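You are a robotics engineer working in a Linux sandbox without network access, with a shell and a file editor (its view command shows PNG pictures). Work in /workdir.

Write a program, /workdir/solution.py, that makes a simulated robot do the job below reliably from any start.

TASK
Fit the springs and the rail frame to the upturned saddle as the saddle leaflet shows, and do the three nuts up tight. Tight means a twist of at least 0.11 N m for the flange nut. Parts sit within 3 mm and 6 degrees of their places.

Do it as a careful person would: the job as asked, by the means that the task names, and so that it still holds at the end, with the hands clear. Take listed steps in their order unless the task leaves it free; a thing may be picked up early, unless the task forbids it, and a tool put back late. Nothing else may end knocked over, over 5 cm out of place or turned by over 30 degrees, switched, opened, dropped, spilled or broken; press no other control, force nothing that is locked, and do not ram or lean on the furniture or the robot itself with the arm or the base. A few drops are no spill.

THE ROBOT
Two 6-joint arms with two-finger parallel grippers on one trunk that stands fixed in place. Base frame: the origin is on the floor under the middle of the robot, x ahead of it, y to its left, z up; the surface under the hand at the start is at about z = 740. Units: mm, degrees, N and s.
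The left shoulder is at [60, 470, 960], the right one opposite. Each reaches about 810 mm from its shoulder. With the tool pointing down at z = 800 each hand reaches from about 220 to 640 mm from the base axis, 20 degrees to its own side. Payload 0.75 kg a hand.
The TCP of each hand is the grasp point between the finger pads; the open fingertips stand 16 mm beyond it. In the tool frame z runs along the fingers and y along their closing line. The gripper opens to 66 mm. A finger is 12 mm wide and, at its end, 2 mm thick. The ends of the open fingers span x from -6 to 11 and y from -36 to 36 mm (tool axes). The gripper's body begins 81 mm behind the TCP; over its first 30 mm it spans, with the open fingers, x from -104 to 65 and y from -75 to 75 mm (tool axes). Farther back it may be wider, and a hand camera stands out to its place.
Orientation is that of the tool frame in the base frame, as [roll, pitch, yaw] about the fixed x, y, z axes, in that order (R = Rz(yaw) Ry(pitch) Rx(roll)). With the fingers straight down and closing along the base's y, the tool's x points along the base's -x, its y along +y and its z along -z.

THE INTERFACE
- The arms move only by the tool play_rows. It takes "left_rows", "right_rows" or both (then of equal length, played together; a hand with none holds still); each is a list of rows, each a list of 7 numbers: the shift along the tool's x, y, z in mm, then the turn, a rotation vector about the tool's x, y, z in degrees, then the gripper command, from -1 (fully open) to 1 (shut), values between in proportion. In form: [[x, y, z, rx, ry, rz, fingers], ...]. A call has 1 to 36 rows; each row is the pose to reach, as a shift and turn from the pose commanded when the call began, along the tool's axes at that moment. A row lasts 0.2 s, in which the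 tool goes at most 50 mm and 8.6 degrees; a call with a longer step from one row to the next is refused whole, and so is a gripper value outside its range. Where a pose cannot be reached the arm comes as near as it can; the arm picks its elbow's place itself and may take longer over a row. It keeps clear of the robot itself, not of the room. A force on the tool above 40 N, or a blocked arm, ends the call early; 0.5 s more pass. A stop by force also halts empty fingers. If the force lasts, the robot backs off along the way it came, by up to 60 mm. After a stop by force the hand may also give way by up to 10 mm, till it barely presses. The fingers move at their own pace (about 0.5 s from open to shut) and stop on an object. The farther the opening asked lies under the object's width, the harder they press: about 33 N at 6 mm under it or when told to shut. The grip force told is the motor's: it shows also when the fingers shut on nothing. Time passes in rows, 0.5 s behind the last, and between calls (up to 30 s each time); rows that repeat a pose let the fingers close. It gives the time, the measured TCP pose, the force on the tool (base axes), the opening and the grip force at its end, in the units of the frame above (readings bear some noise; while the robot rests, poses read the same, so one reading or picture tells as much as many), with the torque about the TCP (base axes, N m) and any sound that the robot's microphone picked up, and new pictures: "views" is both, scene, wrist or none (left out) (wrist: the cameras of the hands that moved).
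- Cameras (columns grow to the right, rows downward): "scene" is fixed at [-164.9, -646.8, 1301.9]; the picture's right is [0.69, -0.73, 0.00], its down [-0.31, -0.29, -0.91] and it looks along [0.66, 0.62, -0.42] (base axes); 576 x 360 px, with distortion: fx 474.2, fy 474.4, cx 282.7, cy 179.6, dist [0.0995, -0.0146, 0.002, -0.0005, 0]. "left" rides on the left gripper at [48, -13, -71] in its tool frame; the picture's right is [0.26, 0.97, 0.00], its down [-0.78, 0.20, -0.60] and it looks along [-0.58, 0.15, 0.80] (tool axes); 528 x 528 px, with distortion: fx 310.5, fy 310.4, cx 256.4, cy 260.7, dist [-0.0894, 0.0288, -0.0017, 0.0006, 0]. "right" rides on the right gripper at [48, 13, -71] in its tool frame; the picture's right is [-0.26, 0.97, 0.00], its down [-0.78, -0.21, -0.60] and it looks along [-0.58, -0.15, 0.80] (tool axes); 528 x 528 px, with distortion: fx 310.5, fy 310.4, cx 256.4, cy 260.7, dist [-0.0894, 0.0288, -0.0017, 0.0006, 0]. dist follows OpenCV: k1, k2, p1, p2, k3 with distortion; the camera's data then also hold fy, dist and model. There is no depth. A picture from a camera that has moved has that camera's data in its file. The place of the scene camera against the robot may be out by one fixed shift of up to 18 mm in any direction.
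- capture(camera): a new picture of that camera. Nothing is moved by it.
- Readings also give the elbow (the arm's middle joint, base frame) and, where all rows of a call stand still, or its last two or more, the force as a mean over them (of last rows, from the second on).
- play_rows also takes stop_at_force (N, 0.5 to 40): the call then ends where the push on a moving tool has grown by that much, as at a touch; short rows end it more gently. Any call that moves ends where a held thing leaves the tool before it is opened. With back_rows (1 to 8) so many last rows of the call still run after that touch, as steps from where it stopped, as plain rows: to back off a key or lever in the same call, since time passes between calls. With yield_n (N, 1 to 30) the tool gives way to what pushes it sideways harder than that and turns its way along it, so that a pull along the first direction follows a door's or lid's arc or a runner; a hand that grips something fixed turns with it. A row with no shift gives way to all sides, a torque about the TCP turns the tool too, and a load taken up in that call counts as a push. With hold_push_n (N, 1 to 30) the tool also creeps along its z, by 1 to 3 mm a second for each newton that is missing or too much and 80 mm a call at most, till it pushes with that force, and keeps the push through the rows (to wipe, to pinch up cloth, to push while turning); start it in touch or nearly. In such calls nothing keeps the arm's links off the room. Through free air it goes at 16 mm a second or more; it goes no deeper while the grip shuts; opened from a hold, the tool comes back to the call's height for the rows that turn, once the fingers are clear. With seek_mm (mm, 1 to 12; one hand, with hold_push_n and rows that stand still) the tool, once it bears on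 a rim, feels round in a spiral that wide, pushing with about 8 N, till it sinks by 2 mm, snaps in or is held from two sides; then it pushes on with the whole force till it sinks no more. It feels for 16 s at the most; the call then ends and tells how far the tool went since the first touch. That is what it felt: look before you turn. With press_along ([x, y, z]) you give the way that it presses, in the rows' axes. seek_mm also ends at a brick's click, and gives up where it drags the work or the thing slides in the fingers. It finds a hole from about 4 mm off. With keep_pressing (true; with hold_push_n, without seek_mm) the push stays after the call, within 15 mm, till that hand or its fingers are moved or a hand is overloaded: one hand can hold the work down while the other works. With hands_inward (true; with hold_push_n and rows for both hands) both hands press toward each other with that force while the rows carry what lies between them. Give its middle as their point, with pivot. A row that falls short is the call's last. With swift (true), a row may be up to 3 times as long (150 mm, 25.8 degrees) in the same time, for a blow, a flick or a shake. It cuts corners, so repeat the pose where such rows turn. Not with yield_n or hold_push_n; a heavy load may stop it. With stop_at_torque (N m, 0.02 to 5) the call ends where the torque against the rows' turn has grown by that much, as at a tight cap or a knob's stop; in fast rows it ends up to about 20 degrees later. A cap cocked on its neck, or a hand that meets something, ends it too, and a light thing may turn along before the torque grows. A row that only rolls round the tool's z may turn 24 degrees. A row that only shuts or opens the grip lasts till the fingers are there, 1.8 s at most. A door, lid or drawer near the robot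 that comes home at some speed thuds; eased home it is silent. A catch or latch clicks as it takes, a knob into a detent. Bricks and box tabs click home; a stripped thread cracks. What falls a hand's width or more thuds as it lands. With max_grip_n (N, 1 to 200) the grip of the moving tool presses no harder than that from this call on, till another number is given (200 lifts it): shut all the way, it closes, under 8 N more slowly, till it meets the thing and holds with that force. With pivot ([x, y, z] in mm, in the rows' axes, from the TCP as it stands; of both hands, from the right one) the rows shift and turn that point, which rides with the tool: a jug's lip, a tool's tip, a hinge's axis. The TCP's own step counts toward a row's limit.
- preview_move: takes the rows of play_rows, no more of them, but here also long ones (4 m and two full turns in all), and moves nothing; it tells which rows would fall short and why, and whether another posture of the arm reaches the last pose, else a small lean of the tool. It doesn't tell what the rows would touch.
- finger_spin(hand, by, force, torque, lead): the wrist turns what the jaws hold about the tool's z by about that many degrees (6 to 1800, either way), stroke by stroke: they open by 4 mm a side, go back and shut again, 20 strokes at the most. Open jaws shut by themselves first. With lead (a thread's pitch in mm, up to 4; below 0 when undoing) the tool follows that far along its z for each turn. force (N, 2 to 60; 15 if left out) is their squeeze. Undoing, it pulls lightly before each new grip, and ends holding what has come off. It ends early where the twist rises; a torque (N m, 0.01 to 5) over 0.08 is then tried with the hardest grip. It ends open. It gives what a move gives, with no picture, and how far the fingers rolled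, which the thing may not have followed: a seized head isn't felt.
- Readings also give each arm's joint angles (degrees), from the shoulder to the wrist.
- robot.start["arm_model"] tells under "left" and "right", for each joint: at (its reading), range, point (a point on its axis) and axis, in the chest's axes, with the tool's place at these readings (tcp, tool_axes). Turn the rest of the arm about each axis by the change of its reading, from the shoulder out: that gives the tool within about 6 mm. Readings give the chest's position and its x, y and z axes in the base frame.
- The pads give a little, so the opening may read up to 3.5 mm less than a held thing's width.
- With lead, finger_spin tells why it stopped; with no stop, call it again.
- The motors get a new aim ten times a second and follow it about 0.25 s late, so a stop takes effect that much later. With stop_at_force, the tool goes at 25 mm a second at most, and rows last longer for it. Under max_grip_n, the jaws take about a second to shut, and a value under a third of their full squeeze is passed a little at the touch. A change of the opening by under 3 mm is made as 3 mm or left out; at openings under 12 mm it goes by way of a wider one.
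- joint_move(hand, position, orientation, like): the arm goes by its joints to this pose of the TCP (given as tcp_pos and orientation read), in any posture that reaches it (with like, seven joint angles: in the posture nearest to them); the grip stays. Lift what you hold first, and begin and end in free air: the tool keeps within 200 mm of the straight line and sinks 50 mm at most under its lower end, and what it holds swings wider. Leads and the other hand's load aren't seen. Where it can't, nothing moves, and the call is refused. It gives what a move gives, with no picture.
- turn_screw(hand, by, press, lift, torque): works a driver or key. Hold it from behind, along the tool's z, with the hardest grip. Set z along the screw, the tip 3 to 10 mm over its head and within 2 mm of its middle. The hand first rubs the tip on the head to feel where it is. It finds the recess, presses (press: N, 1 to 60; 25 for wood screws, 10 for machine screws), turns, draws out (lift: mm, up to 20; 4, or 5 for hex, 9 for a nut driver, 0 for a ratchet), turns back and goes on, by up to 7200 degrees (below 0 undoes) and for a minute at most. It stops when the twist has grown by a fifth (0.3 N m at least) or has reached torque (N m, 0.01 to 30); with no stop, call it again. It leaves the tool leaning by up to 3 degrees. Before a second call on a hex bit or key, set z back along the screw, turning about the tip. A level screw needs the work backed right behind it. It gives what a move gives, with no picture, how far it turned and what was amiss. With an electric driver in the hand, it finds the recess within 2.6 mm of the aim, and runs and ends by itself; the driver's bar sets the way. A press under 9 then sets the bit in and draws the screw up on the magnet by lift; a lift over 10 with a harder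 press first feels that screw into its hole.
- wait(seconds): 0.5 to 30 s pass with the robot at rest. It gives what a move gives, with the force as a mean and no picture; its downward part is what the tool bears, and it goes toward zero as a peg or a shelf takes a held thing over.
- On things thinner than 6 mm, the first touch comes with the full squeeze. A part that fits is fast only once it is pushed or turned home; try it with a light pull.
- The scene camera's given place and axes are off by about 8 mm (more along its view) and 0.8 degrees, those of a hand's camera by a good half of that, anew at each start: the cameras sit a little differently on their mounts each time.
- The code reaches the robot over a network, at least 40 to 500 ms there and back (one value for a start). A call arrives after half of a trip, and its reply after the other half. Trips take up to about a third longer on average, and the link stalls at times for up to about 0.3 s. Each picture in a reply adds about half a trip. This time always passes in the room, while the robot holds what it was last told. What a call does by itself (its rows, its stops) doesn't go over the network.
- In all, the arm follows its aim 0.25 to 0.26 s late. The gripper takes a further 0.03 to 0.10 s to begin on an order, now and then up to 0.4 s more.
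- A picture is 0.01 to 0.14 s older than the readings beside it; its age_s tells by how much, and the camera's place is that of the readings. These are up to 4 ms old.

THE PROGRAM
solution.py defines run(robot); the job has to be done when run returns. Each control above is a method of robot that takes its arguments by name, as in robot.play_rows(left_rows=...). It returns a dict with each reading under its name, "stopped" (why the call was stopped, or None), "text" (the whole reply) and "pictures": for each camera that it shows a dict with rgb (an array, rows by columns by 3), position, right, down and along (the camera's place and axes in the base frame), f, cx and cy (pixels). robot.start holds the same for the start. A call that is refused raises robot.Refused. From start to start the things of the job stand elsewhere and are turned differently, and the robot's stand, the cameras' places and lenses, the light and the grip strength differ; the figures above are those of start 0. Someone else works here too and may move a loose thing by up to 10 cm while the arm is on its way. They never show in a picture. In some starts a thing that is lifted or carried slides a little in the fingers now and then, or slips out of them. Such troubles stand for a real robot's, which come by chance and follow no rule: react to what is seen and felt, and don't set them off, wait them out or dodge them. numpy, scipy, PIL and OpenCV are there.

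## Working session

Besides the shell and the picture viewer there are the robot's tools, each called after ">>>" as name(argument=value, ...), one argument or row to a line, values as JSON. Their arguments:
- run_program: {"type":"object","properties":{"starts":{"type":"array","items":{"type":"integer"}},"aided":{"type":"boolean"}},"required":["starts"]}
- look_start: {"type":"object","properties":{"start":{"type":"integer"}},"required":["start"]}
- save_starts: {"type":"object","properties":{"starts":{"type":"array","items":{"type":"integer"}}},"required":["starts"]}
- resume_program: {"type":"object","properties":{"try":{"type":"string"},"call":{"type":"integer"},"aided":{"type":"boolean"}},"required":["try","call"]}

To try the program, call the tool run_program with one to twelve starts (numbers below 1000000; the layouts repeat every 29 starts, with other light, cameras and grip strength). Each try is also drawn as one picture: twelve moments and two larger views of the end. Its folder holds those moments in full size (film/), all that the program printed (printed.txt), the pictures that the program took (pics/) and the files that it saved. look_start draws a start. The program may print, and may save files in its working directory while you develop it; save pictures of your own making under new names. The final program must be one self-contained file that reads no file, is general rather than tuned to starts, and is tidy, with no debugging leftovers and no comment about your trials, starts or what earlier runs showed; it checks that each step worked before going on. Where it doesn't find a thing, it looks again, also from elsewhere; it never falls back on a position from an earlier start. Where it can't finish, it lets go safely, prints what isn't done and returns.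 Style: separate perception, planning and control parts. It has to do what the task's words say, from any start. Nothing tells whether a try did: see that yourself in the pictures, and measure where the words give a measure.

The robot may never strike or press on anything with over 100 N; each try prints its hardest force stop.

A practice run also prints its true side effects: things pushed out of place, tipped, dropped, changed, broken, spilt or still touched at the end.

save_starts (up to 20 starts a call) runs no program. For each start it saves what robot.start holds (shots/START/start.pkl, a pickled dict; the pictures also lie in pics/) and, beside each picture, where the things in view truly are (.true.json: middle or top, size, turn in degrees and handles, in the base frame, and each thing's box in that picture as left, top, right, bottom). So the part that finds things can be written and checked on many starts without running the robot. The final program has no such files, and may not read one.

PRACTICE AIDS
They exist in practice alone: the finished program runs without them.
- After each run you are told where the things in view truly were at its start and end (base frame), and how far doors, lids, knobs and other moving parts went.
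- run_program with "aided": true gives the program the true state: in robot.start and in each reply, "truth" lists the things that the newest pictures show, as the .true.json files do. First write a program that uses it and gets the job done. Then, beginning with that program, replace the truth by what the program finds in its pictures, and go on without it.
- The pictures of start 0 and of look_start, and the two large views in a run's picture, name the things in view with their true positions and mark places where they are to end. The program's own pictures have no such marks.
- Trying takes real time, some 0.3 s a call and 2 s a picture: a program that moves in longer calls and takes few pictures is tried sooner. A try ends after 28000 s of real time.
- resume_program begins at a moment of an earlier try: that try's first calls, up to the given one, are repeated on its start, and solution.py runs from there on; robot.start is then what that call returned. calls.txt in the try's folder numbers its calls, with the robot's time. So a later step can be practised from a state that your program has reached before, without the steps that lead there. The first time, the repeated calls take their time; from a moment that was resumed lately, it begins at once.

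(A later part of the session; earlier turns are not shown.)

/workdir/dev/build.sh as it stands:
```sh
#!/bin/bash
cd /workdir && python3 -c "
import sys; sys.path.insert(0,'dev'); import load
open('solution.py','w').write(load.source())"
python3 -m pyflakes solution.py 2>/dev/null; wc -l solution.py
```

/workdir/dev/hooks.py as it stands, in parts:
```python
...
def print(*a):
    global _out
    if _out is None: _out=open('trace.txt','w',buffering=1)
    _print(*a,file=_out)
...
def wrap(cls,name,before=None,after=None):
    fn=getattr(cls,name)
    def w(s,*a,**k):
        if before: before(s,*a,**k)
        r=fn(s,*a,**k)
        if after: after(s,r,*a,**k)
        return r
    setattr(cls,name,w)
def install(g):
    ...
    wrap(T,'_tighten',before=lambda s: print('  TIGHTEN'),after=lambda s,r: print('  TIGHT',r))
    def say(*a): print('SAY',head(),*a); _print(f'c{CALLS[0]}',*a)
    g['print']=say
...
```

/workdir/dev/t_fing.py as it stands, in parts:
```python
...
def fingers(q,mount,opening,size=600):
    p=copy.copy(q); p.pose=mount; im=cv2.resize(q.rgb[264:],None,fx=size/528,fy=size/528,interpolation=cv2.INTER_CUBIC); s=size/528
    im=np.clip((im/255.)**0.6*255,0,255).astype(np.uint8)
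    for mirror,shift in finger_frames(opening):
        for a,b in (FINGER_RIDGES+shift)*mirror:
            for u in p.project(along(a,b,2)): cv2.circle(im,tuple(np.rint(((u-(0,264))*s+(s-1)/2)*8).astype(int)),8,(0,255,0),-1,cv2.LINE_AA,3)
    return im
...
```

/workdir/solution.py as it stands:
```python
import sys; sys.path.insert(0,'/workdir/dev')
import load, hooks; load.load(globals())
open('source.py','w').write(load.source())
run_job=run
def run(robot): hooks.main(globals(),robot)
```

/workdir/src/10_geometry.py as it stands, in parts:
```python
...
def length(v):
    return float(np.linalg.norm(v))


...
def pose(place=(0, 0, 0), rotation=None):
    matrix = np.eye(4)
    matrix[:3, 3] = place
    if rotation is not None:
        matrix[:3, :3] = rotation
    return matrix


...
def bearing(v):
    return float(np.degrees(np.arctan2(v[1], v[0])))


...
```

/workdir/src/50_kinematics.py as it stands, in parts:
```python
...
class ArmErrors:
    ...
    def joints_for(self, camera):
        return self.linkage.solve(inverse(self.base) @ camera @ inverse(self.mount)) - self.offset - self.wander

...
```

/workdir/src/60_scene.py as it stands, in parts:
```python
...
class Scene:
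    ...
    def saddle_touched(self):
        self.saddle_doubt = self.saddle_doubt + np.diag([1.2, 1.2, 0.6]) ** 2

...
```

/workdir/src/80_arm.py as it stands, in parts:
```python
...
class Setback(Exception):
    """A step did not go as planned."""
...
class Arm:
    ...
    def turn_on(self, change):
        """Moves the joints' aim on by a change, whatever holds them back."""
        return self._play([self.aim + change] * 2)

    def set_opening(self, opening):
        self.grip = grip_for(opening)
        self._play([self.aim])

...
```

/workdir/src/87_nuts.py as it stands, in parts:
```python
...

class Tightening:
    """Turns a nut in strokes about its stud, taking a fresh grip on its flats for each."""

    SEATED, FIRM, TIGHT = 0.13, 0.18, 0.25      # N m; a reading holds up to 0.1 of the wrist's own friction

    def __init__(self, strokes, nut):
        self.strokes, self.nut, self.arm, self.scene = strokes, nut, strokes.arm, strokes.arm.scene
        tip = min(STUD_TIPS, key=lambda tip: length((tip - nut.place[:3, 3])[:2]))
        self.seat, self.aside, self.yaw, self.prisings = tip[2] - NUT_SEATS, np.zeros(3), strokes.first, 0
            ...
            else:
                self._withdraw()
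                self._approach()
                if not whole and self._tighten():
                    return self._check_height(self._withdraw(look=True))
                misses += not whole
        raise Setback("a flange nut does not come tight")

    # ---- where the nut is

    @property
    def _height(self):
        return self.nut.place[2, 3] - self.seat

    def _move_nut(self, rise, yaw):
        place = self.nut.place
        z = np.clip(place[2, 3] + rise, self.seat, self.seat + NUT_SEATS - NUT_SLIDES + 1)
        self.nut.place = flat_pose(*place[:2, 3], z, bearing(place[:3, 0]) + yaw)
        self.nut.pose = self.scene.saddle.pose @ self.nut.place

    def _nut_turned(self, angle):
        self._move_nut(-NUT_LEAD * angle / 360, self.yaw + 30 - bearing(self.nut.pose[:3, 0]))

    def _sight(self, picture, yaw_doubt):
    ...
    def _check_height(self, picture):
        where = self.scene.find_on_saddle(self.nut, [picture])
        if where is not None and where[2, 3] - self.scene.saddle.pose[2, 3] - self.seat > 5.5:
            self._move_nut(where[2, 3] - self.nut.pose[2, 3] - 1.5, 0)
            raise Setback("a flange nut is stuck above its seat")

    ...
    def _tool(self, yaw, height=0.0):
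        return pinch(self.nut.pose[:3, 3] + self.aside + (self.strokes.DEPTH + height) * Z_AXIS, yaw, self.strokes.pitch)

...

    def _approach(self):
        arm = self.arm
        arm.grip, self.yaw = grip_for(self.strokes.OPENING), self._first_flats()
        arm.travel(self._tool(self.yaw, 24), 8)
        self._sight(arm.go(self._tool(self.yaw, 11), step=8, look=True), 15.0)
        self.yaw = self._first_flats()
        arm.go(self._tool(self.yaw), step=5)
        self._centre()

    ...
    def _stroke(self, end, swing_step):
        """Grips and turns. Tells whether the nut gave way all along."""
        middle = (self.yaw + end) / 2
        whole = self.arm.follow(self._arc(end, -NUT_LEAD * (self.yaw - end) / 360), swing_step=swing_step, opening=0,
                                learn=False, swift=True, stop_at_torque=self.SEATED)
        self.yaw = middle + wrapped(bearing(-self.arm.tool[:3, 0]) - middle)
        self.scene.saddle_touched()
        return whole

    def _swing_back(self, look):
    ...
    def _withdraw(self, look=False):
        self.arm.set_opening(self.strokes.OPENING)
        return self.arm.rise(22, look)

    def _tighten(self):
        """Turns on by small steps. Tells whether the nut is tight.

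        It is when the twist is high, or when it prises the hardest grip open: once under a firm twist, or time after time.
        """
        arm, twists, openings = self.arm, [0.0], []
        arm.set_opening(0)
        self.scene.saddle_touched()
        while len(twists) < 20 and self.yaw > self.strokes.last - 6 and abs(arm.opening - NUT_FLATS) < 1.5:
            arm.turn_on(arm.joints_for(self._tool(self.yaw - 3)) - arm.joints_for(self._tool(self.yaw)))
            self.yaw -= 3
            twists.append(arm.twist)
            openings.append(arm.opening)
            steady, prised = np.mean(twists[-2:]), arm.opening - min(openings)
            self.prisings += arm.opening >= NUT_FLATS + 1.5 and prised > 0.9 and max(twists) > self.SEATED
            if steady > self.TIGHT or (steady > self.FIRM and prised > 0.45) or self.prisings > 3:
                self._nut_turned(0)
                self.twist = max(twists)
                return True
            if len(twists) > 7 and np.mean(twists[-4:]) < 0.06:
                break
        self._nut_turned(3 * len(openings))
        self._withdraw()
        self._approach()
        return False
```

>>> resume_program(
  try="051_start291",
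  call=388,
  aided=true,
)

```text
start 291: the program ran to its end; ended at 1388 s after 247 calls; force stops 0; side effects: none; picture: runs/053_start291/film.png
truly, at the start (base frame, mm): spring cup middle [385.0, 100.0, 761.0], turned -90.0 degrees; spring cup middle [385.0, 240.0, 757.0], turned -90.0 degrees; large coil spring middle [307.0, -73.0, 770.0], turned -26.0 degrees; spring cup middle [460.0, 100.0, 761.0], turned -90.0 degrees; spring cup middle [460.0, 240.0, 757.0], turned -90.0 degrees; large coil spring middle [499.0, 168.0, 779.0], turned 99.0 degrees; small nose spring middle [308.0, 179.0, 760.0], turned 61.0 degrees; rail frame middle [365.0, -362.0, 763.0], turned -75.0 degrees; cross brace middle [550.0, 195.0, 760.0], turned -90.0 degrees; flange nut middle [555.0, -267.0, 762.0], turned -90.0 degrees; flange nut middle [555.0, -329.0, 762.0], turned -90.0 degrees; flange nut middle [555.0, -391.0, 762.0], turned -90.0 degrees; saddle top middle [455.0, -85.0, 805.0], turned -90.0 degrees; saddle board middle [480.0, -90.0, 764.0], turned -90.0 degrees
truly, at the end (base frame, mm): spring cup middle [518.0, -11.0, 776.0], turned -116.0 degrees; large coil spring middle [518.0, -11.0, 805.0], turned -46.0 degrees; spring cup middle [398.0, -7.0, 776.0], turned -32.0 degrees; spring cup middle [518.0, -11.0, 833.0], turned -47.0 degrees; large coil spring middle [399.0, -7.0, 805.0], turned 67.0 degrees; small nose spring middle [452.0, -178.0, 792.0], turned -14.0 degrees; rail frame middle [455.0, -94.0, 837.0], turned -92.0 degrees; flange nut middle [452.0, -179.0, 829.0], turned -92.0 degrees; saddle board middle [481.0, -90.0, 764.0], turned -90.0 degrees; saddle top middle [455.0, -84.0, 805.0], turned -92.0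 degrees
 
  tw -5 -8 -11 -11 -7 -15 -14 -9 -19 -12 -10 -14 
  vz -11 -13 -17 -23 -16 -25 -21 -21 -27 -24 -22 -28 
  op 3 4 4 4 5 5 7 7 7 7 7 7
undo from 69 to 87 before ([([518.0, -10.0, 851.0], -99.0)], []) 
  tw 24 06 -3 -3 -7 -14 
  vz 15 -5 -8 -15 -15 -27 
  op 5 3 1 1 3 3
undo from 27 to 87 before ([([518.0, -11.0, 851.0], -98.0)], []) 
  tw -16 -9 -11 -8 -11 -6 -7 -10 -4 -6 -8 -5 -10 01 -12 -4 -8 -5 -3 -3 
  vz -22 -15 -16 -12 -16 -10 -13 -18 -15 -16 -17 -18 -19 -13 -19 -15 -19 -20 -17 -20 
  op 5 5 5 5 4 4 4 4 4 4 4 4 4 4 4 4 4 4 4 4
undo from 27 to 87 before ([([517.0, -10.0, 851.0], -36.0)], []) 
  tw -6 -2 -4 01 -3 -1 -2 -3 -3 -4 -4 07 -6 -11 -4 -2 -5 -4 -6 05 
  vz -12 -9 -11 -6 -10 -6 -3 -5 -13 -14 -12 -6 -14 -21 -11 -12 -13 -16 -15 -12 
  op 4 4 4 4 4 4 4 4 4 4 4 4 4 4 4 4 4 4 4 4
tighten from 87 to 12 before ([([517.0, -10.0, 851.0], 25.0)], []) 
  tw 03 02 00 02 00 01 03 04 03 08 03 02 01 03 14 02 05 01 05 01 02 02 09 02 08 
  vz 17 14 12 15 11 12 14 14 11 12 11 10 03 06 10 06 06 09 09 10 12 13 17 14 12 
  op 3 3 3 3 3 3 3 3 3 3 3 3 3 3 3 3 3 4 4 4 4 4 4 3 4
tighten from 72 to 12 before ([([518.0, -11.0, 851.0], -46.0)], []) 
  tw 09 06 09 08 13 10 02 08 08 09 09 06 19 09 14 10 10 15 15 16 
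  vz 21 16 18 17 19 16 08 14 12 11 12 10 20 17 21 18 17 10 25 25 
  op 4 4 4 4 4 4 4 4 4 4 4 4 4 4 5 5 5 5 7 7
tighten from 78 to 54 before ([([518.0, -11.0, 851.0], -101.0)], []) 
  tw 17 17 20 18 17 15 19 11 
  vz 27 30 28 28 25 23 25 19 
  op 4 4 4 5 7 10 13 16
tighten from 66 to 51 before ([([518.0, -11.0, 851.0], -112.0)], []) 
  tw 16 16 09 12 09 
  vz 24 23 18 14 16 
  op 4 7 9 12 14
tighten from 63 to 48 before ([([518.0, -11.0, 851.0], -114.0)], []) 
  tw 18 15 16 13 16 
  vz 25 24 22 19 20 
  op 5 8 10 13 16
tighten from 60 to 45 before ([([518.0, -11.0, 851.0], -118.0)], []) 
  tw 15 19 12 10 07 
  vz 26 27 19 15 11 
  op 4 7 10 13 16
jerk 24 1 from 61 before ([([518.0, -11.0, 851.0], -121.0)], []) tw 0.07 op 15.1
jerk 24 1 from 60 before ([([518.0, -11.0, 851.0], -121.0)], []) tw 0.07 op 15.1
jerk 12 2 from 59 before ([([518.0, -11.0, 851.0], -121.0)], []) tw 0.08 op 15.1
jerk 12 2 from 58 before ([([518.0, -11.0, 851.0], -122.0)], []) tw 0.01 op 15.1
jerk 24 1 from 57 before ([([518.0, -11.0, 851.0], -123.0)], []) tw 0.06 op 15.0
jerk 7 3 from 55 before ([([518.0, -11.0, 851.0], -123.0)], []) tw 0.07 op 15.0
jerk 7 3 from 56 before ([([518.0, -11.0, 851.0], -123.0)], []) tw 0.11 op 15.0
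([([518.0, -11.0, 851.0], -124.0)], [])
undone []
real time 758
```

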